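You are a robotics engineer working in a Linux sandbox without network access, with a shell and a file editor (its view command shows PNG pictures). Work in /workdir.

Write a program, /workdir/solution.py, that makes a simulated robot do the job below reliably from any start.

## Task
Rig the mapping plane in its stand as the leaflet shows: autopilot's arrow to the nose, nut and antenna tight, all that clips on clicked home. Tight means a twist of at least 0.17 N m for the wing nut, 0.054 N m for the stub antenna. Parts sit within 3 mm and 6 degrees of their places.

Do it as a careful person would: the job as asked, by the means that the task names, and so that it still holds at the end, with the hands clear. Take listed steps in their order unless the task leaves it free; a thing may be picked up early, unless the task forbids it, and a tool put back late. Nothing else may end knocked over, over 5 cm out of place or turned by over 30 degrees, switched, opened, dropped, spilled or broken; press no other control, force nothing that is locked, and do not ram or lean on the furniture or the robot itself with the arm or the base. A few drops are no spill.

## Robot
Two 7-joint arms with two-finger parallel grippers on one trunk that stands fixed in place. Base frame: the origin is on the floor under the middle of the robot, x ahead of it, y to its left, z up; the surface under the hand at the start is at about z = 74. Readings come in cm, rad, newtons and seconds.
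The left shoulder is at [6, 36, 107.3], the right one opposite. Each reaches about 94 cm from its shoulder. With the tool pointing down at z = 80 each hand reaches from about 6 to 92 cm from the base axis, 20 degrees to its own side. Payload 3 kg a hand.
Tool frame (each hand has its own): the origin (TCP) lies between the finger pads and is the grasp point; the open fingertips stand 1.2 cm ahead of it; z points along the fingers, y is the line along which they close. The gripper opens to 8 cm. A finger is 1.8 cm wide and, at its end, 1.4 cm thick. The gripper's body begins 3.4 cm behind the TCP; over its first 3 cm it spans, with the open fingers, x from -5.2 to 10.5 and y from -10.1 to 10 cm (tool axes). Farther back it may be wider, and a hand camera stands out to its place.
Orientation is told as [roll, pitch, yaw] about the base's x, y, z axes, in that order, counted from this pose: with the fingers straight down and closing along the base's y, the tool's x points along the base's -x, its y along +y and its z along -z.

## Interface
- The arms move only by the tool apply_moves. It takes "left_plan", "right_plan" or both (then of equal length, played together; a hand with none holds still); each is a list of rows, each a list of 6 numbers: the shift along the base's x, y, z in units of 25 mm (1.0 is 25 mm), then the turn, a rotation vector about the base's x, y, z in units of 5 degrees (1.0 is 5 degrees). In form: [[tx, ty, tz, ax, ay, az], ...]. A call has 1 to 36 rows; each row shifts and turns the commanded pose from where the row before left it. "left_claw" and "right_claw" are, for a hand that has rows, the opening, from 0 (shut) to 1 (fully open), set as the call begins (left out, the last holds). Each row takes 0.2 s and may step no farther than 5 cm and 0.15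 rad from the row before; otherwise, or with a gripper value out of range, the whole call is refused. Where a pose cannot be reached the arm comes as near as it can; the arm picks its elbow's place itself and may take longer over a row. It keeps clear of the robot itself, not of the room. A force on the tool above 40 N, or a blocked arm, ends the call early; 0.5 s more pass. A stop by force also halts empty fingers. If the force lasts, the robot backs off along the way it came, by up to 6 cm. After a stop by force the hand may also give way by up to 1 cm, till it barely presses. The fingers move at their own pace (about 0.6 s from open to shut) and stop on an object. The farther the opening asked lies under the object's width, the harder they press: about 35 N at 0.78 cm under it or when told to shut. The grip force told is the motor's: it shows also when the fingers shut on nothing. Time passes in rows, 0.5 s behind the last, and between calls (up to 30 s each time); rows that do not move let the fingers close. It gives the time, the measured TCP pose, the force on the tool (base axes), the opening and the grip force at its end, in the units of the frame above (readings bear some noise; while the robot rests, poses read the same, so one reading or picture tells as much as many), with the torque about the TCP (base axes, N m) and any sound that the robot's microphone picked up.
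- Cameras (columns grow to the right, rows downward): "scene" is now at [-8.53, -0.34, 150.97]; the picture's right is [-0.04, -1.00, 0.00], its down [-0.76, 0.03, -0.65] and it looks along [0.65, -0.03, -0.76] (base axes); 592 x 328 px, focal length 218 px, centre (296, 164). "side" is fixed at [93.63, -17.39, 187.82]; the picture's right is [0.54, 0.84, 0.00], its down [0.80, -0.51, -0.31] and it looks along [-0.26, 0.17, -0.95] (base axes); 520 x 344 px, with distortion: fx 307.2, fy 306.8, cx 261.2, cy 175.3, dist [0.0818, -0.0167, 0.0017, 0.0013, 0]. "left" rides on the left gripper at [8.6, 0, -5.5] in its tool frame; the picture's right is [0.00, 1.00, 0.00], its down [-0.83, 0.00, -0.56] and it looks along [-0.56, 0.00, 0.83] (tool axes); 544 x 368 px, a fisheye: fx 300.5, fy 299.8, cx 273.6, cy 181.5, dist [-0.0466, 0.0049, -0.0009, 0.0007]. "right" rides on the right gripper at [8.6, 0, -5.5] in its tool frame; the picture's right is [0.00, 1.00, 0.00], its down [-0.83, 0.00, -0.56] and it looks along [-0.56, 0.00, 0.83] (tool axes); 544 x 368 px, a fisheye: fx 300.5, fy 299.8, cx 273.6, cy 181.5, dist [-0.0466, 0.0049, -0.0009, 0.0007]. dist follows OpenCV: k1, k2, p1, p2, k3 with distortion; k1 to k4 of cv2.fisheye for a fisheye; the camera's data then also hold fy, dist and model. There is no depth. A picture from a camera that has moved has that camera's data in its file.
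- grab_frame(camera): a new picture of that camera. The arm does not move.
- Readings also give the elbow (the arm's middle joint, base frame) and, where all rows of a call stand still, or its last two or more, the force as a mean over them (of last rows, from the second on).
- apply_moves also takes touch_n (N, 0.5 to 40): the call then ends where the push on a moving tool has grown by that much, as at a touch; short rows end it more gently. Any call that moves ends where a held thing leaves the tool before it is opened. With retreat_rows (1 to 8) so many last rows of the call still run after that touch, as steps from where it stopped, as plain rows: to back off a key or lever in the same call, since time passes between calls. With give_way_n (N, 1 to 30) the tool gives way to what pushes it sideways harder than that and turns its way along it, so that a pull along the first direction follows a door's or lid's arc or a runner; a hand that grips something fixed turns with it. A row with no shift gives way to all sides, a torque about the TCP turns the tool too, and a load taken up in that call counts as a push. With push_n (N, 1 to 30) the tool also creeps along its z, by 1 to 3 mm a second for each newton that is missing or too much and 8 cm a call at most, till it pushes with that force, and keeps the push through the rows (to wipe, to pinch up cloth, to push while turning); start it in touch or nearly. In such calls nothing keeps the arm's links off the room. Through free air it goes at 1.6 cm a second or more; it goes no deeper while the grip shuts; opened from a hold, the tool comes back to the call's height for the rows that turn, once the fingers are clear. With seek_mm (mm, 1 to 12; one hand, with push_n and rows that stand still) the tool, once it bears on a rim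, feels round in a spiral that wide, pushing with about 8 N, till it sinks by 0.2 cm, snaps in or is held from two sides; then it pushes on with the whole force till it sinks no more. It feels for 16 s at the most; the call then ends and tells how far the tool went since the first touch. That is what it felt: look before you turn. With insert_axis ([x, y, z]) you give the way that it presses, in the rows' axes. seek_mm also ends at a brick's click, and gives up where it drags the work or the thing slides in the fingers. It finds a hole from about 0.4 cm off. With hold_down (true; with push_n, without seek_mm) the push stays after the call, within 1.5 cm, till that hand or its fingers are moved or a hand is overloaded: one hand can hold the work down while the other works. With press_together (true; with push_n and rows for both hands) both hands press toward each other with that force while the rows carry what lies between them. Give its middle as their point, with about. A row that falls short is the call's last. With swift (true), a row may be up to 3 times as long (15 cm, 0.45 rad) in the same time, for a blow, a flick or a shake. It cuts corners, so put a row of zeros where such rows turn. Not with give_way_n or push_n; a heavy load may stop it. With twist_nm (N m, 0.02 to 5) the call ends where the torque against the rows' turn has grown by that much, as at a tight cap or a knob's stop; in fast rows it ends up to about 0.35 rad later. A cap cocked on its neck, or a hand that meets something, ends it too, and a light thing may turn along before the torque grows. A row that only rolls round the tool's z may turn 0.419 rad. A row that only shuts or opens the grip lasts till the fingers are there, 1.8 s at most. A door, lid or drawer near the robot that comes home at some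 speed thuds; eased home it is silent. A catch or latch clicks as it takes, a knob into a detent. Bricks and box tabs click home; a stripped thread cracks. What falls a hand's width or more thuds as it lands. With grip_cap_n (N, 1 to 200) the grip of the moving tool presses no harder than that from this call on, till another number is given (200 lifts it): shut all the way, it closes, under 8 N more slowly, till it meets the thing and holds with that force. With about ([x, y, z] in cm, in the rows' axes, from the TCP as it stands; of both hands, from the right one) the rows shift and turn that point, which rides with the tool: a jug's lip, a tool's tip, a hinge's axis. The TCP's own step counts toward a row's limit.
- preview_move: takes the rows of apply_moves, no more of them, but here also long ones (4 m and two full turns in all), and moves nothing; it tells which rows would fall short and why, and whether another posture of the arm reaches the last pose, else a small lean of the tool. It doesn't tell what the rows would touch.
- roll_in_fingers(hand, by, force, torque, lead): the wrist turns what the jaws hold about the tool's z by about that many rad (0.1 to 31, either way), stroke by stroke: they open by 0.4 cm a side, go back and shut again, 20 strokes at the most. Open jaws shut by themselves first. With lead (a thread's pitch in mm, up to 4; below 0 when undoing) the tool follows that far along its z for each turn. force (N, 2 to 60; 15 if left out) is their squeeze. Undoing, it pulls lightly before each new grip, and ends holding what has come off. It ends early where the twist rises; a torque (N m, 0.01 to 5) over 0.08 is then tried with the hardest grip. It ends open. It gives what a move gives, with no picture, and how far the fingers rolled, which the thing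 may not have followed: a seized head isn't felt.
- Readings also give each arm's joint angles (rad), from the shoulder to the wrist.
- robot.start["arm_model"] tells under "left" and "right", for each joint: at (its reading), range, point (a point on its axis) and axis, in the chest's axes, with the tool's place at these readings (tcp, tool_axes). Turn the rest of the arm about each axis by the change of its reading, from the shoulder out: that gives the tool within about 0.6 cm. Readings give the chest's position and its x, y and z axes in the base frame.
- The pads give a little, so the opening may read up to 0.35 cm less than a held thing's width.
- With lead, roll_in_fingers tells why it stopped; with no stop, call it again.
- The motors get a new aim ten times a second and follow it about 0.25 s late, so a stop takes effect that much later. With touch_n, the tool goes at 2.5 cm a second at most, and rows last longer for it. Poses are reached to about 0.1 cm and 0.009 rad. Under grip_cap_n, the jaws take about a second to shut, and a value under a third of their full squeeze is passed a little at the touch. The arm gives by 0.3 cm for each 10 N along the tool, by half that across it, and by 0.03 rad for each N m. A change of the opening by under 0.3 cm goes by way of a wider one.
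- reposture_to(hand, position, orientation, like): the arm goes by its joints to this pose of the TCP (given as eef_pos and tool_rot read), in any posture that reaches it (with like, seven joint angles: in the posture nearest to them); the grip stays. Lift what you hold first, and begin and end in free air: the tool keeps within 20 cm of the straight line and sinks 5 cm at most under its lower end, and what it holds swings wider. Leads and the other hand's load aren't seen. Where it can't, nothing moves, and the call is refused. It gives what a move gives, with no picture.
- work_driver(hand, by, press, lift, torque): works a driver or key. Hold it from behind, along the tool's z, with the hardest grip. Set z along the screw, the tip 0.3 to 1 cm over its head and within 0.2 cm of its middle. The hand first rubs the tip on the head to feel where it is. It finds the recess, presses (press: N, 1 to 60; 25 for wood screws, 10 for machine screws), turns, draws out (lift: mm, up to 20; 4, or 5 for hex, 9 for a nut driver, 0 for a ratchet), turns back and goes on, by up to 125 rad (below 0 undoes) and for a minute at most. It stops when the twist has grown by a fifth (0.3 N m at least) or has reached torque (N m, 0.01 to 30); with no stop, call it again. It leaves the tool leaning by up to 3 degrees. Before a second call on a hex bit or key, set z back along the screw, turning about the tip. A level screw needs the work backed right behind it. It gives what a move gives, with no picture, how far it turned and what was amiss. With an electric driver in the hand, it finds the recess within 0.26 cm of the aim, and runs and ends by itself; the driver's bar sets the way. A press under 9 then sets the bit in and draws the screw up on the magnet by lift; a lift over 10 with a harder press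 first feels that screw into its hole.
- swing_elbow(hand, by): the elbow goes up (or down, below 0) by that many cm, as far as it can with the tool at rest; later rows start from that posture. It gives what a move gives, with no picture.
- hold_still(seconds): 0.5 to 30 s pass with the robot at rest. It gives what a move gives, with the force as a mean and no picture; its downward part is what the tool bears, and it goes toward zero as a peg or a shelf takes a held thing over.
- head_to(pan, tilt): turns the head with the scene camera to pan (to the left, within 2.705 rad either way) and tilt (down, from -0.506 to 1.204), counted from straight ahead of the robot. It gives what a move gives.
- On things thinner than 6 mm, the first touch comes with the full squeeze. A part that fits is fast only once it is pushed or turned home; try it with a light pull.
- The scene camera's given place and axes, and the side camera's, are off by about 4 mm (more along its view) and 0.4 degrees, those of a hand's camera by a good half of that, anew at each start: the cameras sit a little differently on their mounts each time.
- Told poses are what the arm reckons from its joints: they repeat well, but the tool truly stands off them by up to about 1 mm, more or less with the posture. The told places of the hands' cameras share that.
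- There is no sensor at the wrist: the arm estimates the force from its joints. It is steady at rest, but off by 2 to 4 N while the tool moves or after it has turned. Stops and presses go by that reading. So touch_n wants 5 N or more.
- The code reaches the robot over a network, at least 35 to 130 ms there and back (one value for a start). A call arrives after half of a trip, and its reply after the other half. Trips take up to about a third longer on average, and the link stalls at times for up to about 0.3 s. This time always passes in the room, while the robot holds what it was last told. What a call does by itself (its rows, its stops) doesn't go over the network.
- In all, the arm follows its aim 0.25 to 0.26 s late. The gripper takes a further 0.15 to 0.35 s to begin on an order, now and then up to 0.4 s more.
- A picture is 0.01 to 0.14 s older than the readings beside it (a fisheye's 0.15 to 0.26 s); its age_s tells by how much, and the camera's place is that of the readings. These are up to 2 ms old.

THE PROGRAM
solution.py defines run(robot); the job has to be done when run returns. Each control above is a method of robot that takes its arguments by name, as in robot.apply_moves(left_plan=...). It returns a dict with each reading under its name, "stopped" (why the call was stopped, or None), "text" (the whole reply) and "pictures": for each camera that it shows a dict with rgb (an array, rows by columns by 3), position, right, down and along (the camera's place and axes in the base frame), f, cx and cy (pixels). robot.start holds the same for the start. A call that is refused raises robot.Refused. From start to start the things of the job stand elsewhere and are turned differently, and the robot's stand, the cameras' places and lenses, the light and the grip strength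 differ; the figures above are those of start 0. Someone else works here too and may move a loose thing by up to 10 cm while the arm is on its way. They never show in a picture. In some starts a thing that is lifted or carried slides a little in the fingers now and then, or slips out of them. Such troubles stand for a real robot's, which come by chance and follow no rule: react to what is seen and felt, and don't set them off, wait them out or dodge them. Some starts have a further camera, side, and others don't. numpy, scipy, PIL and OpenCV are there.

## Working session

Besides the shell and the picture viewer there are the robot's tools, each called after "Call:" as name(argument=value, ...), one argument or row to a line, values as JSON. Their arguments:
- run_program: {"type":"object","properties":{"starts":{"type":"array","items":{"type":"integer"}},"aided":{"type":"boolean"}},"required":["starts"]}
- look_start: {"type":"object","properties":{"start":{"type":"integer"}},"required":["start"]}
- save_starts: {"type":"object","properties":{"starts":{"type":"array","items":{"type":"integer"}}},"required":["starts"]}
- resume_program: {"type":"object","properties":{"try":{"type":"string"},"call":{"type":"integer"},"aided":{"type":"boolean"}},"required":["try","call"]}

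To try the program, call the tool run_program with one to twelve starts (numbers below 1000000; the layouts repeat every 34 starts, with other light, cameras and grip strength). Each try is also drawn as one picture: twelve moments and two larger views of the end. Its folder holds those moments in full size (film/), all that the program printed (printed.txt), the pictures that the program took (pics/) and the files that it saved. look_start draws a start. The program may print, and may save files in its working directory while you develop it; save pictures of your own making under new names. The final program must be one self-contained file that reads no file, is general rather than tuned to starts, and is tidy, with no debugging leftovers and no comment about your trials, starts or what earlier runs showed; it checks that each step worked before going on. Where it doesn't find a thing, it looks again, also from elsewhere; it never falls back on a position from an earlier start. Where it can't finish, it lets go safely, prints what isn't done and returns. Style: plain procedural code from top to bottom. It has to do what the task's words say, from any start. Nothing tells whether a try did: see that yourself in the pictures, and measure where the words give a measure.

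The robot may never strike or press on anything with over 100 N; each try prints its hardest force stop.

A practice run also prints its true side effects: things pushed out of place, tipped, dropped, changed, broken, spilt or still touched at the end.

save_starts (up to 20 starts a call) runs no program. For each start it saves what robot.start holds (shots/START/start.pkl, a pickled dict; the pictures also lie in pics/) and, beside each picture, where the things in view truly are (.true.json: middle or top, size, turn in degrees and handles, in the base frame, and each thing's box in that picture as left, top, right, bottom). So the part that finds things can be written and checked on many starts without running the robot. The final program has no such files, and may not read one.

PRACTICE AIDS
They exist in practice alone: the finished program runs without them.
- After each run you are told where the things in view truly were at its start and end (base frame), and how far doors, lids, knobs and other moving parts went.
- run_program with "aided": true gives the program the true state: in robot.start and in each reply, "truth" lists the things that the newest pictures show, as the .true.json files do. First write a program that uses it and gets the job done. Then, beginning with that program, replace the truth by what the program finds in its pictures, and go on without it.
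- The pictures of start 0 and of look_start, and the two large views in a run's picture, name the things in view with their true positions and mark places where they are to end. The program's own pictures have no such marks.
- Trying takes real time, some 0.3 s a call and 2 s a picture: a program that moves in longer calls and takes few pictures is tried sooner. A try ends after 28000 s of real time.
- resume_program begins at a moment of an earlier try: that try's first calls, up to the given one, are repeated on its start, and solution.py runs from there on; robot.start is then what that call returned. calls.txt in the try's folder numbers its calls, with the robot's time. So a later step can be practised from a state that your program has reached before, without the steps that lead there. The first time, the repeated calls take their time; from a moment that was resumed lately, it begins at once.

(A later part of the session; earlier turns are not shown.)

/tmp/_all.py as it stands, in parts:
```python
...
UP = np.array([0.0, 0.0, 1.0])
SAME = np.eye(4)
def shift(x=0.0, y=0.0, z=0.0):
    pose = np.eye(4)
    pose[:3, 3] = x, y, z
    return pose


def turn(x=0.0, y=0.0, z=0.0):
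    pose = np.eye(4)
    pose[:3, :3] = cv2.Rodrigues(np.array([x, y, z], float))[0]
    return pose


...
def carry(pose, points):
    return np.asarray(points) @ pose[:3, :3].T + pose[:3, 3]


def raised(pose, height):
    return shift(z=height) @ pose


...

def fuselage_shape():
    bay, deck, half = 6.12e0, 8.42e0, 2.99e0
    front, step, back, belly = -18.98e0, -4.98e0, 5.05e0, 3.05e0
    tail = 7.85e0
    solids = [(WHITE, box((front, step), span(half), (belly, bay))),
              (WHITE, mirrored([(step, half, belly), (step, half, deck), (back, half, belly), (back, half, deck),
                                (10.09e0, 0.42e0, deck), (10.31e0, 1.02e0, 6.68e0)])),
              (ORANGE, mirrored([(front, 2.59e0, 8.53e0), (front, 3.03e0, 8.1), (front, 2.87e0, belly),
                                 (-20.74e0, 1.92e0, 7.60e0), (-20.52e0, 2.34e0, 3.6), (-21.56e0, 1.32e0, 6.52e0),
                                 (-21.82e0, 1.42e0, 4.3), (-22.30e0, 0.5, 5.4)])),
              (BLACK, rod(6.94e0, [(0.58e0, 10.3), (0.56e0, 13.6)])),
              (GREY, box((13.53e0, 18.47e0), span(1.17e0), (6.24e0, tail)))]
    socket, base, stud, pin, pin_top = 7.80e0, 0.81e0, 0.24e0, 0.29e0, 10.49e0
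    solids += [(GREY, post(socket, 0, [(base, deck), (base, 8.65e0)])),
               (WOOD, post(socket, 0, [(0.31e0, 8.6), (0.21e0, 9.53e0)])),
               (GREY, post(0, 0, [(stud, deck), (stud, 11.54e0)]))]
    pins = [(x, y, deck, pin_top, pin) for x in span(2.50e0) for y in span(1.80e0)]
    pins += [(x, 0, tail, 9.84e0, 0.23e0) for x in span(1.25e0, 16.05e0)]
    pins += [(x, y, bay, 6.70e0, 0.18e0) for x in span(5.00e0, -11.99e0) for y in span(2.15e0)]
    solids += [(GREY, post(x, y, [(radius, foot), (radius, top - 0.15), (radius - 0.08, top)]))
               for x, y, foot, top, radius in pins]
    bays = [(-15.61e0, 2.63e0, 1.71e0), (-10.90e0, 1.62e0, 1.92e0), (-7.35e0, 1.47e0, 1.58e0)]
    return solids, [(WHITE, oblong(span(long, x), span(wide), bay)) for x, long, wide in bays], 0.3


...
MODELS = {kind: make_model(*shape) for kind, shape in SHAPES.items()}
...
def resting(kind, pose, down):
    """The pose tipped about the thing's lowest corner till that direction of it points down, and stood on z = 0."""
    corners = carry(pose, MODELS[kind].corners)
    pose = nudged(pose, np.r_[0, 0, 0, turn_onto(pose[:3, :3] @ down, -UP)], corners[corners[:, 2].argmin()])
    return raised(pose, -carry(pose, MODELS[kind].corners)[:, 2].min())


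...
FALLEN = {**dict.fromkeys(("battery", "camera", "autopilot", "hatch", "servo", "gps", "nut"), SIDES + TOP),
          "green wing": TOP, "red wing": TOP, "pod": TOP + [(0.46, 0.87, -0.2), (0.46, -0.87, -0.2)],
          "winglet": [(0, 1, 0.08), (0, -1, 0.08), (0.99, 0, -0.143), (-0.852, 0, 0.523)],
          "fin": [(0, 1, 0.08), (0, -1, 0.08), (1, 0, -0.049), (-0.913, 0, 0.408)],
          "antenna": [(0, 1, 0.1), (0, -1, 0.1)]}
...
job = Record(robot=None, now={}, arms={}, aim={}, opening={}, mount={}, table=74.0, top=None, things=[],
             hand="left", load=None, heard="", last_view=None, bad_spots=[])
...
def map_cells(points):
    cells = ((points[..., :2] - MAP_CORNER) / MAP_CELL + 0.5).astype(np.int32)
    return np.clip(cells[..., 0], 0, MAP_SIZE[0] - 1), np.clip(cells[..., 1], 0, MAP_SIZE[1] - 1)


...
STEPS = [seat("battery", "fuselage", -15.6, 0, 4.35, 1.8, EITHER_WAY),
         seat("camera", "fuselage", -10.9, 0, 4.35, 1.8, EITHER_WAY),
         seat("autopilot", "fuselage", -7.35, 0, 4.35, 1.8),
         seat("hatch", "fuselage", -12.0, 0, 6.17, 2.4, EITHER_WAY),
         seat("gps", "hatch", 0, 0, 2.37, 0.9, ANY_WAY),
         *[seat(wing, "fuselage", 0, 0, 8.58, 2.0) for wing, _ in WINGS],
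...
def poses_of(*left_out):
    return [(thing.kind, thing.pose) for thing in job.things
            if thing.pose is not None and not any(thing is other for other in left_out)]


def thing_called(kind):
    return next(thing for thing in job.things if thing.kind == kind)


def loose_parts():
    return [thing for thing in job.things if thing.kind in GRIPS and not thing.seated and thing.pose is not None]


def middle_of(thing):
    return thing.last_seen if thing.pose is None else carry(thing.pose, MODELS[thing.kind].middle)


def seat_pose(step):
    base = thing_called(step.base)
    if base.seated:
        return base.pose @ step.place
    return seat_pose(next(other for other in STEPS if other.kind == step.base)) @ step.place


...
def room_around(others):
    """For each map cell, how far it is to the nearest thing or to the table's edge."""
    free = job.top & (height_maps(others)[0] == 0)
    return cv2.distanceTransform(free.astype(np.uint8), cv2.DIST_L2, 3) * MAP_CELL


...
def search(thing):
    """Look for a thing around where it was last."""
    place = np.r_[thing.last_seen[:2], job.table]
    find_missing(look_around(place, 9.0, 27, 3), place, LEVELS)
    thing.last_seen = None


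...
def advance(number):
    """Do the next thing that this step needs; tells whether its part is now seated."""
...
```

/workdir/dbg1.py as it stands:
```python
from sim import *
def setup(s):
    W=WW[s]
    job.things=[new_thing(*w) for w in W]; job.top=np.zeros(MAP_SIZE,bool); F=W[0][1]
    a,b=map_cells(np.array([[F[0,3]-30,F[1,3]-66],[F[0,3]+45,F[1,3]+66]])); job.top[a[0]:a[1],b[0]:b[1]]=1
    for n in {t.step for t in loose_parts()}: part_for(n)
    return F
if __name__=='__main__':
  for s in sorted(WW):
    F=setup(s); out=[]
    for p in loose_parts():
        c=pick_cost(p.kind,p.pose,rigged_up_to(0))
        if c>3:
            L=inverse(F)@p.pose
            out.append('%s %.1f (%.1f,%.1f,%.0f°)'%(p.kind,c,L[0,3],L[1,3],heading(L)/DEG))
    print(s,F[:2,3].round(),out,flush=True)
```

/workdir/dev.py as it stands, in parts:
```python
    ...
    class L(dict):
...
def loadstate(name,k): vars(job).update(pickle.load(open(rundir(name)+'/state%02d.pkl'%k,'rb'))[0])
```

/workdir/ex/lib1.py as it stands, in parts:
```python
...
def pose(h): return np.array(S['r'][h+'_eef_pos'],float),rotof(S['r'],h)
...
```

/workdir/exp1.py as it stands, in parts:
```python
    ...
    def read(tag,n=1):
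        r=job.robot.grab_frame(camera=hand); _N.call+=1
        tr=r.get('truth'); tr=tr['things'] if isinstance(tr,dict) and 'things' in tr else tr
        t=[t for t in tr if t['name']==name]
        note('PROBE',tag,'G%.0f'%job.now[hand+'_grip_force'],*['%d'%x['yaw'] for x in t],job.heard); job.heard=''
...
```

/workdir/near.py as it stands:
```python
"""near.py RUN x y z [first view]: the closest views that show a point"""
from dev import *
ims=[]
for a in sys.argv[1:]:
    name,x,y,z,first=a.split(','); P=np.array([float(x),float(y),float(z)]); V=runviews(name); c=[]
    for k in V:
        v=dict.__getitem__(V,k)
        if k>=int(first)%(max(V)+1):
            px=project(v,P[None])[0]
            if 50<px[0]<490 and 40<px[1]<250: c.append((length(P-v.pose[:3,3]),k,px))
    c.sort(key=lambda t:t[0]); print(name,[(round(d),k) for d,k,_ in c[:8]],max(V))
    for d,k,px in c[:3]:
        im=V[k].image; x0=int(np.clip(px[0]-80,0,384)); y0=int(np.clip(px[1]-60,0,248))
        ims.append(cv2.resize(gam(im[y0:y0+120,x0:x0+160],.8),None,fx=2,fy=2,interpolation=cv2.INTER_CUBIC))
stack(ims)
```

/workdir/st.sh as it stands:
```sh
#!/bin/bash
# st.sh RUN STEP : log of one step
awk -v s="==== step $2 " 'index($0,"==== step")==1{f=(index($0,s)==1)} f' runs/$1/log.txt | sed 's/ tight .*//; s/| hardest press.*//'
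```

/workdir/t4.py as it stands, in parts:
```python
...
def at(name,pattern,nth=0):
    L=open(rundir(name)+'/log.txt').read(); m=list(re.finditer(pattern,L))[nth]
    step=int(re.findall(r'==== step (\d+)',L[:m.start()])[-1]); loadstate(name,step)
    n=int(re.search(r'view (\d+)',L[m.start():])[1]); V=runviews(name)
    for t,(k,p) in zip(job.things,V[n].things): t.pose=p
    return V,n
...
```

```bash
cd /workdir && grep -n -E "fin|====|TROUBLE|heard" runs/020_start70/log.txt | cut -c1-180 | head -50; python near.py 020_start70,52.8,2.3,76,175
```

```text
20:==== step 0 battery call 18 cpu 8 real 52
57:==== step 1 camera call 40 cpu 9 real 106
112:==== step 2 autopilot call 75 cpu 10 real 176
150:==== step 3 hatch call 97 cpu 11 real 216
162:TROUBLE stopped in row 3 (left hand): the held thing left the tool; the commanded pose is now the measured one
192:TROUBLE the hatch is not where it was
248:  #165 280s l 24 touch_n=6 [50.83 -5.10 82.25] F [0.8 -0.4 -0.7] w 5.57 G24 | heard: snap row 22 (left): touch
256:sits [0.01 0.00 -0.04] [0.05 -0.48 -0.05] (0.95 0.87) heard: snap
257:==== step 4 gps call 170 cpu 22 real 396
280:  #184 306s l 13 touch_n=6 [53.56 -5.03 84.27] F [0.3 1.5 1.4] w 3.10 G24 | heard: snap row 10 (left): touch
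288:sits [-0.03 0.01 0.06] [0.97 1.67 -0.13] (0.91 0.83) heard: snap
289:==== step 5 green wing call 189 cpu 24 real 442
321:==== step 6 red wing call 208 cpu 25 real 496
412:pick fin right cost 0.26 [1.60 0.00 8.05] w 0.60  tilt 8.00 to [49.90 8.18 74.20] lean 0.27 0.00
415:refit fin [-0.16 0.16 -0.00] [0.08 -0.03 0.88] 0.71 seen 1.00
418:refit fin [-0.02 0.00 0.02] [-0.06 0.08 -0.40] 0.72 seen 1.00
422:  #281 484s r 21 [50.81 6.76 92.88] F [-3.0 -4.7 -2.5] w 0.00 G18 | heard: thud row 21 (right): the held thing left the tool; the commanded pose is now the measured one
423:TROUBLE stopped in row 21 (right hand): the held thing left the tool; the commanded pose is now the measured one
432:looked for fin 0 (0.85 0.63 0.07) [66.75 -7.97 75.00]
444:examined fin 0.02 [63.09 -8.72 78.01] up [-0.00 -0.00 1.00] ((0.02 0) (0.02 0) (0.01 0) (0.01 0) (-0.00 87) (-0.01 95) (-0.01 114) (-0.01 87) (-0.01 95) (-0.01 114) (-0.01 114)
445:looked for fin 0.80 (0.87 0.64 0.02) [66.39 -7.70 75.80]
454:examined fin 0.02 [63.11 -8.68 78.84] up [0.00 -0.00 1.00] ((0.02 0) (0.02 0) (0.02 0) (0.01 0) (0.00 87) (-0.01 114) (-0.01 114) (-0.01 94) (-0.01 87) (-0.01 95) (-0.01 114) (
455:looked for fin 2.20 (0.71 0.68 0.60) [52.04 6.35 76.52]
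466:examined fin 0.59 [52.78 2.42 76.78] up [-0.99 0.01 0.12] ((0.59 83) (0.26 87) (0.25 113) (0.15 114) (0.13 1) (0.11 0) (0.06 95) (0.05 95) (0.04 95) (0.03 94) (0.02 95) (0.02 0
519:==== step 7 clamp call 350 cpu 54 real 878
532:TROUBLE stopped in row 3 (left hand): the held thing left the tool; the commanded pose is now the measured one
612:==== step 8 nut call 414 cpu 60 real 1029
639:  #430 840s l roll_in_fingers by=31 force=22 torque=0.21 lead=0.8 [65.51 -4.95 86.25] F [1.1 0.4 -0.4] w 3.78 G0 | fingers rolled: 17.453 strokes: 7
641:  #432 900s l roll_in_fingers by=31 force=22 torque=0.21 lead=0.8 [65.54 -5.02 86.09] F [-1.3 1.5 -1.5] w 3.78 G0 | fingers rolled: 15.882 strokes: 6
643:  #434 936s l roll_in_fingers by=31 force=22 torque=0.21 lead=0.8 [65.52 -4.95 86.26] F [-1.0 1.6 0.7] w 3.76 G0 | fingers rolled: 4.538 strokes: 4 stopped: the twist at the wr
648:  #439 957s l roll_in_fingers by=31 force=22 torque=0.21 lead=0.8 [65.47 -5.01 86.34] F [-0.3 0.1 0.1] w 3.78 G0 | fingers rolled: 0.297 strokes: 2 stopped: the twist at the wr
654:==== step 9 servo call 442 cpu 62 real 1423
688:==== step 10 servo call 462 cpu 62 real 1464
721:==== step 11 pod call 482 cpu 63 real 1512
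744:  #496 1042s r 12 touch_n=6 [64.60 4.17 86.37] F [0.0 0.4 0.9] w 2.26 G24 | heard: snap row 11 (right): touch
752:sits [0.01 -0.01 -0.05] [0.20 -0.27 -0.19] (0.76 0.68) heard: snap
753:==== step 12 pod call 501 cpu 64 real 1553
776:  #515 1068s r 12 touch_n=6 [64.41 -14.22 86.63] F [1.5 1.6 1.8] w 2.30 G24 | heard: snap row 11 (right): touch
784:sits [0.01 0.06 -0.07] [1.17 -0.35 -0.02] (0.82 0.74) heard: snap
785:==== step 13 winglet call 520 cpu 65 real 1594
809:  #535 1097s l 12 touch_n=6 [65.55 21.60 87.49] F [-1.5 1.2 0.4] w 0.47 G24 | heard: snap row 11 (left): touch
817:sits [-0.01 -0.03 -0.02] [-0.39 -0.05 -0.12] (0.69 0.52) heard: snap
818:==== step 14 winglet call 540 cpu 66 real 1639
842:  #555 1127s r 12 touch_n=6 [65.35 -31.63 87.34] F [-1.0 -1.1 -0.2] w 0.46 G24 | heard: snap row 10 (right): touch
850:sits [-0.11 -0.00 0.04] [-0.24 1.32 0.20] (0.74 0.64) heard: snap
851:==== step 15 tailplane call 560 cpu 67 real 1685
887:==== step 16 fin call 581 cpu 68 real 1735
888:TROUBLE there is no way to get at the fin
900:looked for fin 0 (0.74 0.56 0.04) [57.09 -7.77 73.97]
911:examined fin 0.19 [57.23 -7.33 78.63] up [-0.11 -0.03 0.99] ((0.16 1) (0.13 1) (0.10 87) (0.02 114) (0.01 0) (0.01 0) (0.01 87) (0.00 94) (0.00 95) (-0.00 114) (-0.00 95) (-0.0
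020_start70 [(21, 233), (22, 258), (22, 200), (22, 244), (22, 219), (22, 175), (22, 189), (22, 211)] 258
```

View /workdir/v/a.png

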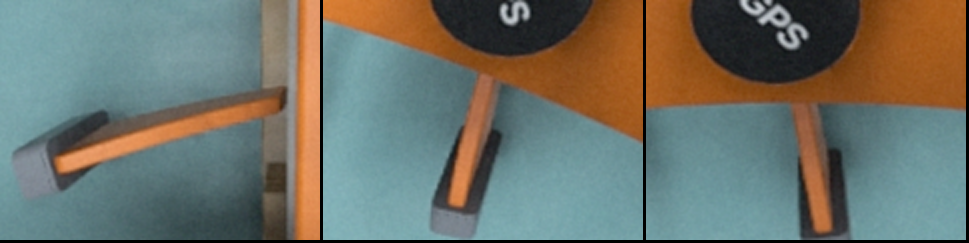

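```bash
cd /workdir && cat > drops.py <<'E'
import re,glob,pickle,numpy as np,sys
from dev import *
out=[]
for f in sorted(glob.glob('runs/0*_start*')):
    r=int(f[5:8])
    if r not in map(int,sys.argv[1:]): continue
    try: L=open(f+'/log.txt').read()
    except: continue
    try: loadstate(f[5:],0)
    except Exception as e: continue
    F=thing_called('fuselage').pose[:3,3]
    for m in re.finditer(r'TROUBLE (.*held thing left.*|.*slipped out)',L):
        pre=L[:m.start()]; kind=re.findall(r'\npick (.*?) (?:left|right) cost',pre)[-1]; step=re.findall(r'==== step (\d+)',pre)[-1]
        i=pre.rfind('\npick '); calls=re.findall(r'#\d+ .*?\[([-\d. ]+)\] F.*?G(\d+)',pre[i:])
        P=[np.array(c[0].split(),float) for c in calls if int(c[1])>5]
        e=re.search(r'examined '+kind+r' (0\.[4-9]\d|1\.\d\d) \[([-\d. ]+)\] up \[([-\d. ]+)\]',L[m.end():])
        s=f'{f[5:]:13s} {step:>2s} {kind:10s} pick {(P[0]-F)[:2].round()} drop {(P[-1]-F).round()}'
        if e: s+=f' -> {(np.array(e[2].split(),float)-F).round()} up {np.array(e[3].split(),float).round(1)}'
        print(re.sub(r'\.(?=[ \]])','',re.sub(r' +',' ',s)))
E
python drops.py 13 14 16 20
```

```text
013_start36 3 servo pick [ 6 -7] drop [ 5 -7 12] -> [10 -6 1] up [-0 1 0]
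013_start36 3 hatch pick [-15 19] drop [-16 19 15] -> [-15 22 1] up [-0 0 -1]
013_start58 6 red wing pick [-15 -46] drop [-12 -39 15] -> [-11 -46 3] up [0 0 1]
013_start64 0 battery pick [-13 20] drop [-14 9 15] -> [-13 23 2] up [-0 1 0]
013_start64 0 battery pick [-2 51] drop [-3 51 6] -> [-2 51 2] up [ 0 -0 1]
013_start64 6 pod pick [ -9 -15] drop [ -9 -16 11] -> [ -8 -15 2] up [0.3 0 0.9]
013_start64 11 pod pick [10 39] drop [10 40 6] -> [ 9 38 2] up [-0 -0 1]
013_start85 5 green wing pick [17 46] drop [-0 10 21] -> [-8 20 2] up [ 0.2 0 -1 ]
013_start88 2 autopilot pick [ 7 25] drop [-2 9 16] -> [-8 13 2] up [0 1 0]
013_start88 9 servo pick [-20 8] drop [-20 8 12] -> [-20 8 1] up [-0 0 1]
013_start88 9 servo pick [-20 8] drop [-18 18 14] -> [-26 11 1] up [-0 1 -0]
014_start1 3 hatch pick [-23 12] drop [-7 57 4] -> [-11 58 2] up [0 0 1]
014_start1 6 red wing pick [ -8 -16] drop [ -8 -16 6] -> [ -7 -21 1] up [0 0 1]
014_start62 7 clamp pick [23 33] drop [18 39 14] -> [23 33 0] up [ 0 -0 1]
016_start35 8 nut pick [17 29] drop [17 29 7] -> [17 29 1] up [0 0 1]
016_start42 0 battery pick [-11 28] drop [-13 18 15] -> [-9 27 2] up [0 0 1]
016_start42 6 red wing pick [-15 -50] drop [-15 -47 14] -> [-12 -48 2] up [0.3 0 1 ]
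016_start42 7 clamp pick [18 27] drop [18 27 8] -> [18 27 0] up [-0 0 1]
016_start42 15 tailplane pick [ 20 -37] drop [ 19 -23 16] -> [ 20 -37 0] up [0 0 1]
016_start46 0 battery pick [-9 11] drop [14 53 5] -> [14 53 2] up [-0 0 1]
016_start46 2 autopilot pick [-8 16] drop [-8 16 7] -> [-7 17 2] up [-0 0 1]
016_start63 16 fin pick [ 1 -33] drop [ 1 -33 28] -> [ 9 -37 1] up [ 0 -1 -0.1]
016_start63 16 fin pick [ 19 -25] drop [ 19 -25 5] -> [ 18 -27 1] up [-0 -1 -0.1]
016_start63 16 fin pick [ 19 -25] drop [ 19 -25 14] -> [ 18 -27 1] up [-0 -1 -0.1]
016_start63 16 fin pick [ 19 -25] drop [ 19 -25 11] -> [ 24 -21 1] up [-0 -1 -0.1]
016_start63 16 fin pick [ 20 -24] drop [ 20 -24 8] -> [ 20 -26 1] up [ 0 -1 -0.1]
016_start63 16 fin pick [ 17 -25] drop [ 17 -25 14] -> [ 16 -24 1] up [ 0 -1 -0.1]
016_start67 7 clamp pick [29 28] drop [29 28 4] -> [29 28 0] up [0 0 1]
016_start67 10 servo pick [-20 14] drop [ -5 -10 19] -> [-12 13 1] up [-0 1 -0]
020_start10 7 clamp pick [30 35] drop [21 23 19] -> [22 24 1] up [ 0.2 -0.1 1 ]
020_start11 0 battery pick [-11 17] drop [-12 13 15] -> [-13 18 2] up [-0 -0 1]
020_start11 6 clamp pick [13 -9] drop [ 14 -22 14] -> [ 13 -10 0] up [-0 -0 1]
020_start12 0 battery pick [-19 -13] drop [-17 -8 16] -> [-18 -9 2] up [-0 -0 1]
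020_start12 0 battery pick [-18 -9] drop [-17 -8 15] -> [-19 -10 2] up [ 0 -0 1]
020_start12 6 pod pick [ -6 -15] drop [ -7 -15 6] -> [ -7 -14 2] up [ 0 -0 1]
020_start5 5 green wing pick [-5 50] drop [-5 50 7] -> [-9 53 2] up [ 0.1 -0 1 ]
020_start5 8 nut pick [-8 35] drop [14 35 12] -> [ 9 35 1] up [0 0 1]
020_start54 6 fin pick [ -5 -30] drop [-17 21 10] -> [-20 28 3] up [-1 -0 0]
020_start54 8 nut pick [-7 18] drop [-7 13 18] -> [-8 17 1] up [-0 0 1]
020_start70 3 hatch pick [ 5 17] drop [ 5 17 12] -> [ 5 17 2] up [0 0 1]
020_start70 6 fin pick [18 -6] drop [-15 12 19] -> [-13 8 3] up [-1 0 0.1]
020_start70 7 clamp pick [19 19] drop [19 19 9] -> [19 19 0] up [-0 -0 1]
020_start9 0 battery pick [ 5 22] drop [ 9 52 13] -> [ 8 52 2] up [ 0 -0 1]
020_start9 5 clamp pick [ 7 12] drop [ 7 12 5] -> [15 31 0] up [-0 0 1]
020_start9 13 winglet pick [ 20 -11] drop [18 32 18] -> [21 24 2] up [-1 -0 0.1]
```

```bash
cd /workdir && cp -r src src_bak4 && sed -n 1,110p src/20_models.py | cut -c1-170; grep -n -A22 "^def move(" src/50_arms.py; grep -n -A6 "^def finger_poses" src/*.py
```

```text
# ---------------------------------------------------------------- the kit
# Each part is drawn as it sits on the plane: x to the tail, z up, its foot at z = 0.

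def fuselage_shape():
    bay, deck, half = 6.12e0, 8.42e0, 2.99e0
    front, step, back, belly = -18.98e0, -4.98e0, 5.05e0, 3.05e0
    tail = 7.85e0
    solids = [(WHITE, box((front, step), span(half), (belly, bay))),
              (WHITE, mirrored([(step, half, belly), (step, half, deck), (back, half, belly), (back, half, deck),
                                (10.09e0, 0.42e0, deck), (10.31e0, 1.02e0, 6.68e0)])),
              (ORANGE, mirrored([(front, 2.59e0, 8.53e0), (front, 3.03e0, 8.1), (front, 2.87e0, belly),
                                 (-20.74e0, 1.92e0, 7.60e0), (-20.52e0, 2.34e0, 3.6), (-21.56e0, 1.32e0, 6.52e0),
                                 (-21.82e0, 1.42e0, 4.3), (-22.30e0, 0.5, 5.4)])),
              (BLACK, rod(6.94e0, [(0.58e0, 10.3), (0.56e0, 13.6)])),
              (GREY, box((13.53e0, 18.47e0), span(1.17e0), (6.24e0, tail)))]
    socket, base, stud, pin, pin_top = 7.80e0, 0.81e0, 0.24e0, 0.29e0, 10.49e0
    solids += [(GREY, post(socket, 0, [(base, deck), (base, 8.65e0)])),
               (WOOD, post(socket, 0, [(0.31e0, 8.6), (0.21e0, 9.53e0)])),
               (GREY, post(0, 0, [(stud, deck), (stud, 11.54e0)]))]
    pins = [(x, y, deck, pin_top, pin) for x in span(2.50e0) for y in span(1.80e0)]
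    pins += [(x, 0, tail, 9.84e0, 0.23e0) for x in span(1.25e0, 16.05e0)]
    pins += [(x, y, bay, 6.70e0, 0.18e0) for x in span(5.00e0, -11.99e0) for y in span(2.15e0)]
    solids += [(GREY, post(x, y, [(radius, foot), (radius, top - 0.15), (radius - 0.08, top)]))
               for x, y, foot, top, radius in pins]
    bays = [(-15.61e0, 2.63e0, 1.71e0), (-10.90e0, 1.62e0, 1.92e0), (-7.35e0, 1.47e0, 1.58e0)]
    return solids, [(WHITE, oblong(span(long, x), span(wide), bay)) for x, long, wide in bays], 0.3


def stand_shape():
    board, bar = 0.50e0, span(1.58e0, -0.19e0)
    solids = [box((-22.84e0, 19.40e0), span(3.98e0), (0, board)), box(bar, span(27.46e0), (0, board)),
              box((-22.75e0, -22.07e0), span(1.17e0), (board, 5.71e0)), box((15.03e0, 19.30e0), span(1.18e0), (board, 6.11e0))]
    solids += [box(bar, span(0.58e0, side * y), (board, 8.48e0)) for y in (10.99e0, 25.97e0) for side in (1, -1)]
    solids += [box(span(0.88e0, x), (side * 3.05, side * 3.78e0), (board, 4.08e0)) for x in (-15.48e0, 2.00e0)
               for side in (1, -1)]
    return [(WOOD, solid) for solid in solids], [], 0.7


def leaflet_shape():
    return [(WHITE, mirrored([(0, 21.0e0, 0), (14.85e0, 21.0e0, 25.7e0), (14.85, 21.0, 0)]))], [], 1.0


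def rest_shape():
    solids = [box(span(0.68e0, x), span(3.39e0), (0, 1.50e0)) for x in span(9.0e0)]
    return [(WOOD, solid) for solid in solids + [box(span(9.0), span(0.79e0), (0, 0.41e0))]], [], 0.5


def wing_shape(side, band):
    root, tip, top = 3.20e0, 28.00e0, 2.12e0
    inner = np.array([(-4.42e0, 0.29e0), (-4.0, 0.91e0), (-3.2, 1.11e0), (-1.8, 1.30e0), (0, 1.13e0), (2.0, 0.80e0),
                      (4.42e0, 0.12e0), (-4.07e0, 0)])
    outer = np.array([(-3.20e0, 0.19e0), (-3.2, 0.35e0), (-2.5, 0.82e0), (-1.4, 0.97e0), (0, 0.90e0), (1.6, 0.63e0),
                      (3.59e0, 0.12e0), (-3.04e0, 0)])
    stations = [root, 19.99e0, 23.97e0, tip]
    ribs = [np.insert(inner + (outer - inner) * (y - root) / (tip - root), 1, side * y, axis=1) for y in stations]
    solids = [(colour, np.vstack(ribs[k:k + 2])) for k, colour in enumerate((WHITE, band, WHITE))]
    block = 1.14e0
    solids.append((GREY, box(span(4.20e0), (side * 0.49e0, side * root), (0, block))))
    marks = [(GREY, ring(x, side * 1.8, block, 0.31e0)) for x in span(2.50e0)]
    wall, gap = 0.34e0, 0.12e0
    for x, y, long, wide in ((-0.60e0, 9.21e0, 1.8, 0.8), (-0.61e0, 16.49e0, 1.15, 0.6), (-0.61e0, 26.57e0, 1.99e0, 0.6)):
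        solids.append((GREY, box(span(long + wall, x), span(wide + wall, side * y), (0.4, top))))
        marks.append((GREY, oblong(span(long + gap, x), span(wide + gap, side * y), top)))
    return solids, marks, 0.35


def battery_shape():
    return [(BLUE, box(span(2.56e0), span(1.57e0), (0, 3.31e0)))], [], 0.2


def camera_shape():
    return [(BLACK, box(span(1.47e0), span(1.76e0), (0, 3.31e0)))], [], 0.2


def autopilot_shape():
    top, point, base, half = 3.23e0, -1.15e0, 0.30e0, 0.93e0
    arrow = [(x, y, z) for x, y in ((point, 0), (base, half), (base, -half)) for z in (top - 0.05, top + 0.04)]
    return [(PURPLE, box(span(1.36e0), span(1.47e0), (0, top))), (WHITE, np.array(arrow))], [], 0.15


def hatch_shape():
    top, peg = 2.30e0, 0.22
    return [(ORANGE, box(span(6.88e0), span(2.77e0), (0, top))),
            (GREY, post(-0.02e0, 0, [(peg, top), (peg, 3.3)]))], [], 0.3


def gps_shape():
    radius = 1.56e0
    return [(BLACK, post(0, 0, [(radius, 0), (radius, 1.24e0), (1.2, 1.30e0), (0.5, 1.40e0)], 32))], [], 0.2


def clamp_shape():
    top = 0.80e0
    holes = [(0, 0)] + [(x, y) for x in span(2.50e0) for y in span(1.80e0)]
    return ([(BLACK, rounded(3.81e0, 2.70e0, 0.82e0, (0, top)))],
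            [(BLACK, ring(x, y, top, 0.41e0, 12)) for x, y in holes], 0.25)


def nut_shape():
    radius, top = 1.23e0, 1.49e0
    return ([(RED, post(0, 0, [(0.80e0, 0), (radius, 0.38e0), (radius, top)], 24))],
            [(RED, ring(0, 0, top, 0.27e0, 12))], 0.2)


def servo_shape():
    top = 2.34e0
    return [(BLUE, box(span(1.12e0), span(0.59e0), (0, top))),
            (WHITE, box(span(0.97e0, -0.01e0), span(0.20e0), (2.55, 2.7)))], [], 0.12
93:def move(hand, goals, pace=4.5, rest=0, opening=None, **options):
94-    """Lead the tool through the poses, then rest for so many rows. Gives why it was stopped, or None."""
95-    start = job.aim[hand]
96-    rows = rows_through(start, goals, pace) + [[0.0] * 6] * rest
97-    if opening is not None:
98-        job.opening[hand] = float(np.clip(opening, 0, WIDEST))
99-        options[hand + "_claw"] = job.opening[hand] / WIDEST
100-    job.aim[hand] = goals[-1] if len(goals) else start
101-    for first in range(0, len(rows), 36):
102-        stopped = call("apply_moves", **{hand + "_plan": rows[first:first + 36]}, **options)["stopped"]
103-        options.pop(hand + "_claw", None)
104-        if stopped:
105-            job.aim[hand] = tool_pose(hand)
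106-            if "row's line" in stopped and len(goals) == 1:
107-                way = goals[0][:3, 3] - start[:3, 3]
108-                part = (tool_pose(hand)[:3, 3] - start[:3, 3]) @ way / (way @ way + 1e-9)
109-                job.aim[hand] = nudged(start, part * np.r_[way, turn_between(start, goals[0])], start[:3, 3])
110-            return stopped
111-    if "push_n" in options or length(tool_pose(hand)[:3, 3] - job.aim[hand][:3, 3]) > 1.0:
112-        job.aim[hand] = tool_pose(hand)
113-    return None
114-
115-
src/30_edges.py:36:def finger_poses(opening):
src/30_edges.py-37-    return [shift(y=opening / 2), turn(z=np.pi) @ shift(y=opening / 2)]
src/30_edges.py-38-
src/30_edges.py-39-
src/30_edges.py-40-def in_sight(view, points, others, border=4):
src/30_edges.py-41-    """Which points are in the picture, with neither the gripper nor one of the other things before them."""
src/30_edges.py-42-    x, _, z = ((points - view.pose[:3, 3]) @ view.tool[:3, :3]).T
```

```bash
cd /workdir && ./st.sh 020_start10 3 | cut -c1-200 | head -36; ./st.sh 020_start120 13 | cut -c1-200 | grep -v "view" | head -70
```

```text
==== step 3 hatch call 80 cpu 9 real 180
slide hatch left [3.70 1.53 0.00] tilt 0.00
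  #81 136s l 13 claw=0.0 [60.28 17.06 90.39] F [0.5 -1.2 1.4] w 0.00 G31
  view 28
refit hatch [-0.01 0.14 -0.04] [0.17 0.03 0.01] 0.91 seen 1.00
  #83 138s l 6 [60.30 17.12 81.39] F [0.2 0.6 -0.8] w 0.00 G32
  view 29
refit hatch [0.02 -0.00 -0.01] [0.31 0.13 0.07] 0.93 seen 1.00
  #85 139s l 3 [60.30 17.11 78.99] F [0.1 -0.2 0.9] w 0.00 G31
  #86 141s l 10 touch_n=6 [60.33 17.11 78.48] F [-0.7 -0.2 0.9] w 0.00 G31 | row 7 (left): touch
  #87 143s l 12 push_n=7 [61.78 17.59 78.47] F [-0.4 -0.9 0.1] w 1.40 G0 | row 6 (left): the force on the tool passed its limit at 40 N (the readings are from after the stop); the commanded pose is no
TROUBLE stopped in row 6 (left hand): the force on the tool passed its limit at 40 N (the readings are from after the stop); the commanded pose is now the measured one
  #88 144s l 2 grip_cap_n=200 claw=0.25 [61.78 17.59 78.46] F [0.1 -0.4 0.2] w 2.00 G0
  #89 146s l 6 [61.72 17.64 90.00] F [-0.4 -0.7 -1.0] w 2.00 G0
  #90 150s l 12 claw=1.0 [61.90 17.89 95.72] F [0.7 -0.6 -0.9] w 7.99 G0
  view 30
  #92 155s l 19 claw=1.0 [61.47 17.82 95.66] F [-0.3 -0.5 1.3] w 7.99 G0
  view 31
  #94 159s l 19 claw=1.0 [61.71 17.43 95.68] F [-1.5 -1.6 1.6] w 7.99 G0
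  view 32
looked for hatch 0 (0.90 0.07 0.06) [61.73 17.56 76.47]
  #96 168s l 34 claw=1.0 [63.84 17.70 89.98] F [-0.2 -0.4 -0.7] w 7.99 G0
  view 33
  #98 172s l 16 claw=1.0 [61.49 19.79 89.99] F [-0.6 -1.0 0.2] w 7.99 G0
  view 34
  #100 176s l 16 claw=1.0 [59.40 17.37 90.00] F [-1.3 -1.5 1.0] w 7.99 G0
  view 35
  #102 179s l 12 claw=1.0 [66.24 14.03 89.95] F [-3.0 -2.8 1.9] w 7.99 G0
  view 36
examined hatch 1.11 [61.71 17.56 75.56] up [-0.00 0.00 1.00] ((1.11 0) (1.10 0) (0.70 180) (0.70 180) (0.46 88) (0.44 88) (0.44 88) (0.42 88) (0.25 91) (0.24 91) (0.24 91) (0.24 91))
pick hatch left cost 1.40 [0.00 0.00 1.55] w 5.60  tilt 8.00 to [38.49 5.00 80.13] lean 0.26 0.26
  #104 186s l 12 claw=0.88 [61.78 17.53 87.81] F [-1.1 -1.2 0.8] w 7.00 G0
  view 37
refit hatch [0.08 -0.09 0.01] [-0.03 -0.18 0.02] 0.95 seen 1.00
  #106 187s l 6 [61.77 17.39 79.20] F [-1.7 -2.3 0.3] w 7.00 G0
  view 38
==== step 13 winglet call 470 cpu 56 real 1524
pick winglet left cost 0.57 [0.50 0.00 3.05] w 0.50  tilt 8.00 to [70.31 26.54 83.91] lean 0.14 0.40
  #471 926s r 18 [36.95 -50.05 111.95] F [-1.7 0.9 0.8] w 3.04 G0
  #472 930s l 16 claw=0.24 [54.13 25.86 89.58] F [0.3 0.1 -3.6] w 1.85 G0
refit winglet [0.02 0.04 0.00] [0.00 -0.02 -0.60] 0.66 seen 1.00
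  #474 932s l 5 [54.22 25.90 81.52] F [0.8 -0.4 -4.0] w 1.85 G0
refit winglet [-0.00 -0.01 0.03] [0.14 0.05 0.58] 0.72 seen 1.00
  #476 934s l 9 touch_n=10 [54.22 25.92 77.68] F [-0.3 1.3 1.5] w 1.85 G0
  #477 936s l 2 claw=0.0 [54.22 25.93 77.67] F [-0.1 1.2 0.8] w 0.45 G40
  #478 937s l 3 [54.18 25.87 80.62] F [-1.2 0.0 0.9] w 0.45 G40
  #479 940s l 10 [70.85 26.59 95.35] F [-0.9 0.0 1.4] w 0.45 G40
in hand winglet wide [0.47 -0.00 -0.15] [0.01 -14.51 0.09] 0.78
SLID
refit green wing [-0.03 0.08 -0.03] [0.12 0.31 0.11] 0.87 seen 0.70
  #481 941s l 5 [70.11 26.70 90.43] F [2.1 -0.8 2.4] w 0.45 G40
in hand winglet wide [0.11 -0.02 0.01] [0.04 -1.61 0.44] 0.69
refit green wing [-0.02 0.01 -0.02] [-0.04 -0.00 0.02] 0.86 seen 0.70
  #483 943s l 5 [70.12 26.71 88.76] F [0.8 0.7 -0.7] w 0.45 G40
miss [-0.01 -0.07 -0.07] [-0.09 -0.14 0.22]
  #484 944s l 2 [70.05 26.67 88.34] F [0.3 0.1 1.1] w 0.45 G40
above [-0.06 0.03 1.00]
  #485 946s l 12 touch_n=6 [70.05 26.67 88.05] F [0.9 -1.5 1.2] w 0.45 G40 | row 6 (left): touch
touch [-0.06 0.03 0.71]
  #486 963s l 4 push_n=10 seek_mm=3 [69.95 26.64 87.97] F [4.9 0.7 6.5] w 0.45 G40 | the left tool went since the first touch: [-0.15, -0.01, -0.04]
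seek [-0.13 -0.02 0.63]
  #487 964s l 3 [69.76 26.55 89.26] F [0.4 -1.5 -0.1] w 0.45 G40
mended [-0.19 -0.09 -0.51] [-0.01 -0.69 0.00]
  #488 965s l 1 [69.78 26.55 89.30] F [0.0 -1.5 -0.3] w 0.45 G40
  #489 966s l 2 [69.97 26.64 89.74] F [0.9 -0.1 -0.3] w 0.45 G40
  #490 967s l 3 [70.07 26.63 90.38] F [-1.5 -0.2 -1.6] w 0.45 G40
in hand winglet wide [0.21 0.02 -0.11] [-0.11 -3.77 -0.59] 0.68
refit green wing [0.04 0.02 0.00] [0.03 -0.05 0.46] 0.87 seen 0.64
  #492 969s l 5 [69.93 26.65 88.69] F [0.1 -0.7 -1.1] w 0.45 G40
miss [-0.01 0.01 0.01] [0.12 0.27 0.06]
  #493 970s l 2 [69.97 26.63 88.48] F [1.7 -0.7 0.2] w 0.45 G40
above [0.03 -0.04 1.13]
  #494 972s l 12 touch_n=6 [69.98 26.64 87.99] F [-0.4 0.9 1.1] w 0.45 G40 | row 7 (left): touch
touch [0.03 -0.02 0.64]
  #495 989s l 4 push_n=10 seek_mm=3 [70.23 26.85 87.90] F [-3.2 -1.0 5.3] w 0.45 G40 | the left tool went since the first touch: [0.22, 0.21, -0.06]
seek [0.20 0.12 0.55]
  #496 990s l 3 [70.23 26.99 89.46] F [-1.5 1.2 -2.6] w 0.45 G40
  #497 991s l 3 [69.99 26.74 90.12] F [-1.3 1.8 -0.2] w 0.45 G40
in hand winglet wide [0.08 -0.00 -0.00] [0.01 -3.07 0.06] 0.65
refit green wing [0.00 0.05 -0.05] [0.11 0.02 -0.18] 0.85 seen 0.64
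  #499 993s l 5 [70.27 26.76 88.46] F [-0.8 -1.0 0.2] w 0.45 G40
miss [-0.10 -0.05 0.25] [0.17 0.00 -0.12]
  #500 994s l 1 [70.17 26.76 88.38] F [-0.6 -2.2 0.0] w 0.45 G40
above [0.01 0.05 1.02]
  #501 996s l 12 touch_n=6 [70.18 26.75 87.97] F [0.5 -0.7 1.7] w 0.45 G40 | row 6 (left): touch
touch [0.16 0.06 0.61]
  #502 1013s l 4 push_n=10 seek_mm=3 [70.22 26.68 87.90] F [0.2 -1.1 6.3] w 0.45 G40 | the left tool went since the first touch: [0.02, -0.09, -0.02]
seek [0.21 0.01 0.54]
  #503 1014s l 3 [70.19 26.72 89.36] F [0.7 -1.2 0.2] w 0.45 G40
mended [-0.03 0.04 -0.34] [-0.00 -0.06 -0.92]
  #504 1015s l 1 [70.19 26.71 89.33] F [-0.4 -0.9 -0.1] w 0.45 G40
  #505 1016s l 2 [70.19 26.66 89.64] F [0.6 -0.5 0.9] w 0.45 G40
  #506 1017s l 3 [70.03 26.69 90.29] F [-0.1 -1.5 0.7] w 0.45 G40
in hand winglet wide [0.09 0.00 -0.05] [0.17 -2.75 -0.15] 0.66
refit green wing [-0.01 -0.01 0.03] [-0.04 -0.10 -0.08] 0.85 seen 0.63
  #508 1018s l 5 [69.86 26.74 88.64] F [0.5 -1.0 0.3] w 0.45 G40
miss [0.03 -0.04 0.08] [0.02 0.02 0.02]
  #509 1019s l 2 [69.88 26.66 88.42] F [1.3 -0.6 0.4] w 0.45 G40
above [-0.01 -0.04 1.05]
  #510 1021s l 12 touch_n=6 [69.95 26.66 87.96] F [-0.6 1.3 1.2] w 0.45 G40 | row 7 (left): touch
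touch [-0.09 -0.04 0.59]
  #511 1038s l 4 push_n=10 seek_mm=3 [70.26 26.77 87.86] F [-5.9 -3.2 9.5] w 0.45 G39 | the left tool went since the first touch: [0.3, 0.1, -0.04]
seek [0.21 0.07 0.49]
  #512 1040s l 3 [70.26 26.89 89.26] F [0.1 -0.1 -0.1] w 0.45 G40
mended [0.00 0.12 -0.40] [-0.33 0.52 -1.13]
  #513 1040s l 1 [70.28 26.90 89.21] F [-0.2 -0.9 -0.1] w 0.45 G40
```

```bash
cd /workdir && grep -h -o -E "^  #[0-9]+ [0-9]+s .*passed its limit at [0-9]+ N" runs/01[3-9]*/log.txt runs/020*/log.txt | cut -c1-170; echo; grep -c -h "^slide" runs/01[3-9]*/log.txt runs/020*/log.txt | paste -sd+ | bc; grep -h "^slide" runs/01[346]*/log.txt runs/020*/log.txt; sed -n 110,140p src/20_models.py | sed 's/e0//g'
```

```text
  #589 1227s r 26 push_n=7 [66.23 -34.28 77.11] F [-0.7 -1.3 2.3] w 0.00 G21 | row 16 (right): the force on the tool passed its limit at 40 N
  #435 876s r 6 push_n=7 [40.92 -43.70 76.23] F [-1.1 0.4 0.0] w 0.68 G0 | row 4 (right): the force on the tool passed its limit at 40 N
  #762 1570s r 6 push_n=7 [54.82 -43.01 76.11] F [-0.8 -1.6 -0.3] w 1.40 G0 | row 5 (right): the force on the tool passed its limit at 40 N
  #316 657s r 6 push_n=7 [69.20 -34.01 76.41] F [0.6 0.9 -1.0] w 1.36 G4 | row 4 (right): the force on the tool passed its limit at 40 N
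  #449 940s r 26 push_n=7 [82.12 -27.42 77.06] F [0.1 -0.1 -0.9] w 0.59 G0 | row 5 (right): the force on the tool passed its limit at 40 N
  #438 905s r 19 push_n=7 [74.21 -27.57 76.38] F [-0.6 -1.5 0.8] w 1.39 G0 | row 14 (right): the force on the tool passed its limit at 40 N
  #87 143s l 12 push_n=7 [61.78 17.59 78.47] F [-0.4 -0.9 0.1] w 1.40 G0 | row 6 (left): the force on the tool passed its limit at 40 N

slide servo right [6.50 0.00 0.00] tilt 36.59
slide tailplane right [-0.00 -9.00 0.00] tilt 0.00
slide clamp right [1.85 -0.77 0.00] tilt 0.00
slide tailplane right [-6.50 0.00 0.00] tilt 8.00
slide clamp left [4.60 4.60 0.00] tilt 16.00
slide tailplane right [-2.83 2.83 0.00] tilt 0.00
slide servo left [-6.36 -6.36 0.00] tilt 26.67
slide tailplane right [-4.60 -4.60 0.00] tilt 19.91
slide nut left [-3.44 8.31 0.00] tilt 32.10
slide nut left [-3.44 8.31 0.00] tilt 37.69
slide nut left [0.00 9.00 0.00] tilt 37.69
slide nut left [0.00 9.00 0.00] tilt 41.40
slide nut left [0.00 9.00 0.00] tilt 41.40
slide tailplane right [-4.60 -4.60 0.00] tilt 19.91
slide tailplane right [-6.50 0.00 0.00] tilt 16.00
slide clamp right [2.49 -6.01 0.00] tilt 26.97
slide tailplane right [-8.31 3.44 0.00] tilt 16.00
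slide hatch right [-9.00 0.00 0.00] tilt 0.00
slide tailplane right [-6.01 2.49 0.00] tilt 26.97
slide clamp right [4.00 0.00 0.00] tilt 12.00
slide clamp right [-1.53 -3.70 0.00] tilt 26.97
slide tailplane right [-8.31 3.44 0.00] tilt 16.00
slide clamp right [-1.53 -3.70 0.00] tilt 26.97
slide autopilot right [-9.00 0.00 0.00] tilt 8.00
slide autopilot right [-9.00 0.00 0.00] tilt 8.00
slide green wing left [-2.49 6.01 0.00] tilt 14.39
slide clamp left [-8.31 3.44 0.00] tilt 16.00
slide tailplane right [-0.00 -9.00 0.00] tilt 0.00
slide clamp right [-4.60 4.60 0.00] tilt 0.00
slide fin right [2.00 0.00 0.00] tilt 0.00
slide hatch left [3.70 1.53 0.00] tilt 0.00
slide tailplane right [-0.00 -9.00 0.00] tilt 0.00
slide clamp right [1.85 -0.77 0.00] tilt 0.00
slide tailplane right [-3.70 -1.53 0.00] tilt 19.91
slide clamp right [-8.31 3.44 0.00] tilt 0.00
slide tailplane right [-6.50 0.00 0.00] tilt 16.00
slide tailplane right [-6.50 0.00 0.00] tilt 0.00
            (WHITE, box(span(0.97, -0.01), span(0.20), (2.55, 2.7)))], [], 0.12


def pod_shape():
    axis, body = 2.17, 1.2
    solids = [(WHITE, rod(axis, [(1.04, -4.02), (body, -3.45), (body, 1.19), (0.39, 3.19)])),
              (GREY, box(span(1.76), span(0.77), (0, 1.2))),
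              (BLACK, rod(axis, [(0.93, -4.05), (0.93, -4.83)])),
              (BLUE, rod(axis, [(0.93, -4.8), (0.93, -5.21)])),
              (ORANGE, rod(axis, [(0.76, -5.15), (0.62, -5.85), (0.08, -6.67)]))]
    blade = np.array([(0, 0.6, 0.3), (0, 0.6, -0.3), (0.18, 2.3, 0.56), (-0.18, 2.3, -0.56),
                      (0.07, 4.0, 0.42), (-0.07, 4.0, -0.42), (0, 5.05, 0.08), (0, 5.05, -0.08)])
    solids += [(BLACK, blade * [1, side, side] + [-5.49, 0, axis]) for side in (1, -1)]
    return solids, [], 0.2


def blade_shape(foot, edge, half):
    """A grey foot with an orange blade on it."""
    return [(GREY, foot), (ORANGE, mirrored([(x, half, z) for x, z in edge]))], [], 0.18


def winglet_shape():
    foot, top = 0.91, 5.33
    return blade_shape(box(span(1.95), span(0.58), (0, foot)),
                       [(-1.76, foot), (1.94, foot), (2.72, top), (0.76, top)], 0.22)


def fin_shape():
    foot, top = 1.39, 8.10
    return blade_shape(rounded(2.38, 0.89, 0.40, (0, foot)),
                       [(-2.05, foot), (2.24, foot), (2.78, top), (0.62, top)], 0.30)bash: bc: command not found
```

```bash
cd /workdir && cat > t6.py <<'E'
from sim import *
from dbg1 import setup
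import io,contextlib
rng=np.random.default_rng(int(sys.argv[1])); bad=0
kinds=[k for k in FALLEN if not k.endswith('wing')]+['clamp','tailplane','fin','winglet','antenna','servo','pod']
for i in range(int(sys.argv[2])):
    kind=kinds[rng.integers(len(kinds))]
    s=rng.choice(sorted(WW)); F=setup(s)
    ps=[t for t in loose_parts() if t.kind==kind]
    if not ps: continue
    p=ps[rng.integers(len(ps))]; n=p.step
    for t in loose_parts():
        if t.step<n: t.pose=seat_pose(STEPS[t.step]); t.seated=True
        t.staged=True
    job.things=[t for t in job.things if t.seated or t is p or n<5 or abs((middle_of(t)-F[:3,3])[1])>30]
    downs=[-UP]+FALLEN.get(kind,[]); down=downs[rng.integers(len(downs))]
    room=room_around(poses_of(p))
    for _ in range(1000):
        c=F[:3,3]+[rng.uniform(-24,24),rng.uniform(-25,25),0]
        pose=raised(shift(*c[:2])@turn(z=rng.random()*6.3)@resting(kind,SAME,down),job.table)
        if room[map_cells(carry(pose,MODELS[kind].skin))].min()>0.1: break
    if len(sys.argv)>3 and str(i) not in sys.argv[3:]: continue
    p.pose=pose; t=time.time(); o=io.StringIO(); ok=False; m=(middle_of(p)-F[:3,3])[:2].round()
    with contextlib.redirect_stdout(o):
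      try:
        for k in range(6):
            if advance(n): ok=True; break
        else: print('!!LOOP',end=' ')
      except Trouble as e: print('!!FAIL',end=' ')
    bad+=not ok
    if not ok or len(sys.argv)>3: print(i,'x0=%.0f'%F[0,3],kind,np.round(down,1),m,o.getvalue()[:110],'%.0fs'%(time.time()-t),flush=True)
print('bad',bad)
E
(timeout 570 python t6.py 1 100 > /tmp/a.txt & timeout 570 python t6.py 2 100 > /tmp/b.txt; wait); cat /tmp/a.txt /tmp/b.txt
```

```text
1 x0=55 antenna [-0. -0. -1.] [ 14. -10.] !!FAIL  0s
12 x0=65 antenna [0.  1.  0.1] [ 10. -10.] !!FAIL  0s
27 x0=65 fin [-0.9  0.   0.4] [-17.  10.] !!FAIL  0s
38 x0=71 winglet [-0.9  0.   0.5] [10. 18.] !!FAIL  2s
40 x0=70 winglet [ 0.  -1.   0.1] [  7. -10.] !!FAIL  0s
47 x0=51 servo [1 0 0] [-6.  9.] !!FAIL  0s
57 x0=70 fin [ 1.  0. -0.] [ 10. -16.] !!FAIL  0s
61 x0=70 antenna [ 0.  -1.   0.1] [ 17. -12.] !!FAIL  1s
66 x0=61 antenna [-0. -0. -1.] [-9. 10.] !!FAIL  0s
73 x0=70 winglet [ 0.  -1.   0.1] [ 9. 14.] !!FAIL  1s
87 x0=71 antenna [-0. -0. -1.] [11. -7.] !!FAIL  0s
91 x0=71 fin [ 1.  0. -0.] [-13.  10.] !!FAIL  0s
bad 12
3 x0=65 antenna [0.  1.  0.1] [  7. -17.] !!FAIL  1s
4 x0=60 pod [ 0.5 -0.9 -0.2] [ 8. 19.] !!FAIL  0s
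10 x0=61 fin [ 1.  0. -0.] [-17. -10.] !!FAIL  0s
15 x0=65 hatch [0 1 0] [18. 14.] !!FAIL  0s
31 x0=61 fin [-0.9  0.   0.4] [ -8. -20.] !!FAIL  0s
34 x0=70 winglet [ 1.   0.  -0.1] [7. 8.] !!FAIL  0s
37 x0=71 antenna [ 0.  -1.   0.1] [21. 14.] !!FAIL  1s
48 x0=51 fin [-0.9  0.   0.4] [-10.  22.] !!FAIL  0s
56 x0=61 winglet [ 0.  -1.   0.1] [  8. -17.] !!FAIL  1s
61 x0=55 antenna [-0. -0. -1.] [ 5. 17.] !!FAIL  0s
63 x0=55 antenna [0.  1.  0.1] [-12.  -6.] !!FAIL  0s
71 x0=71 tailplane [-0. -0. -1.] [20. 19.] !!FAIL  5s
85 x0=65 winglet [ 1.   0.  -0.1] [21. -3.] !!FAIL  1s
bad 13
```

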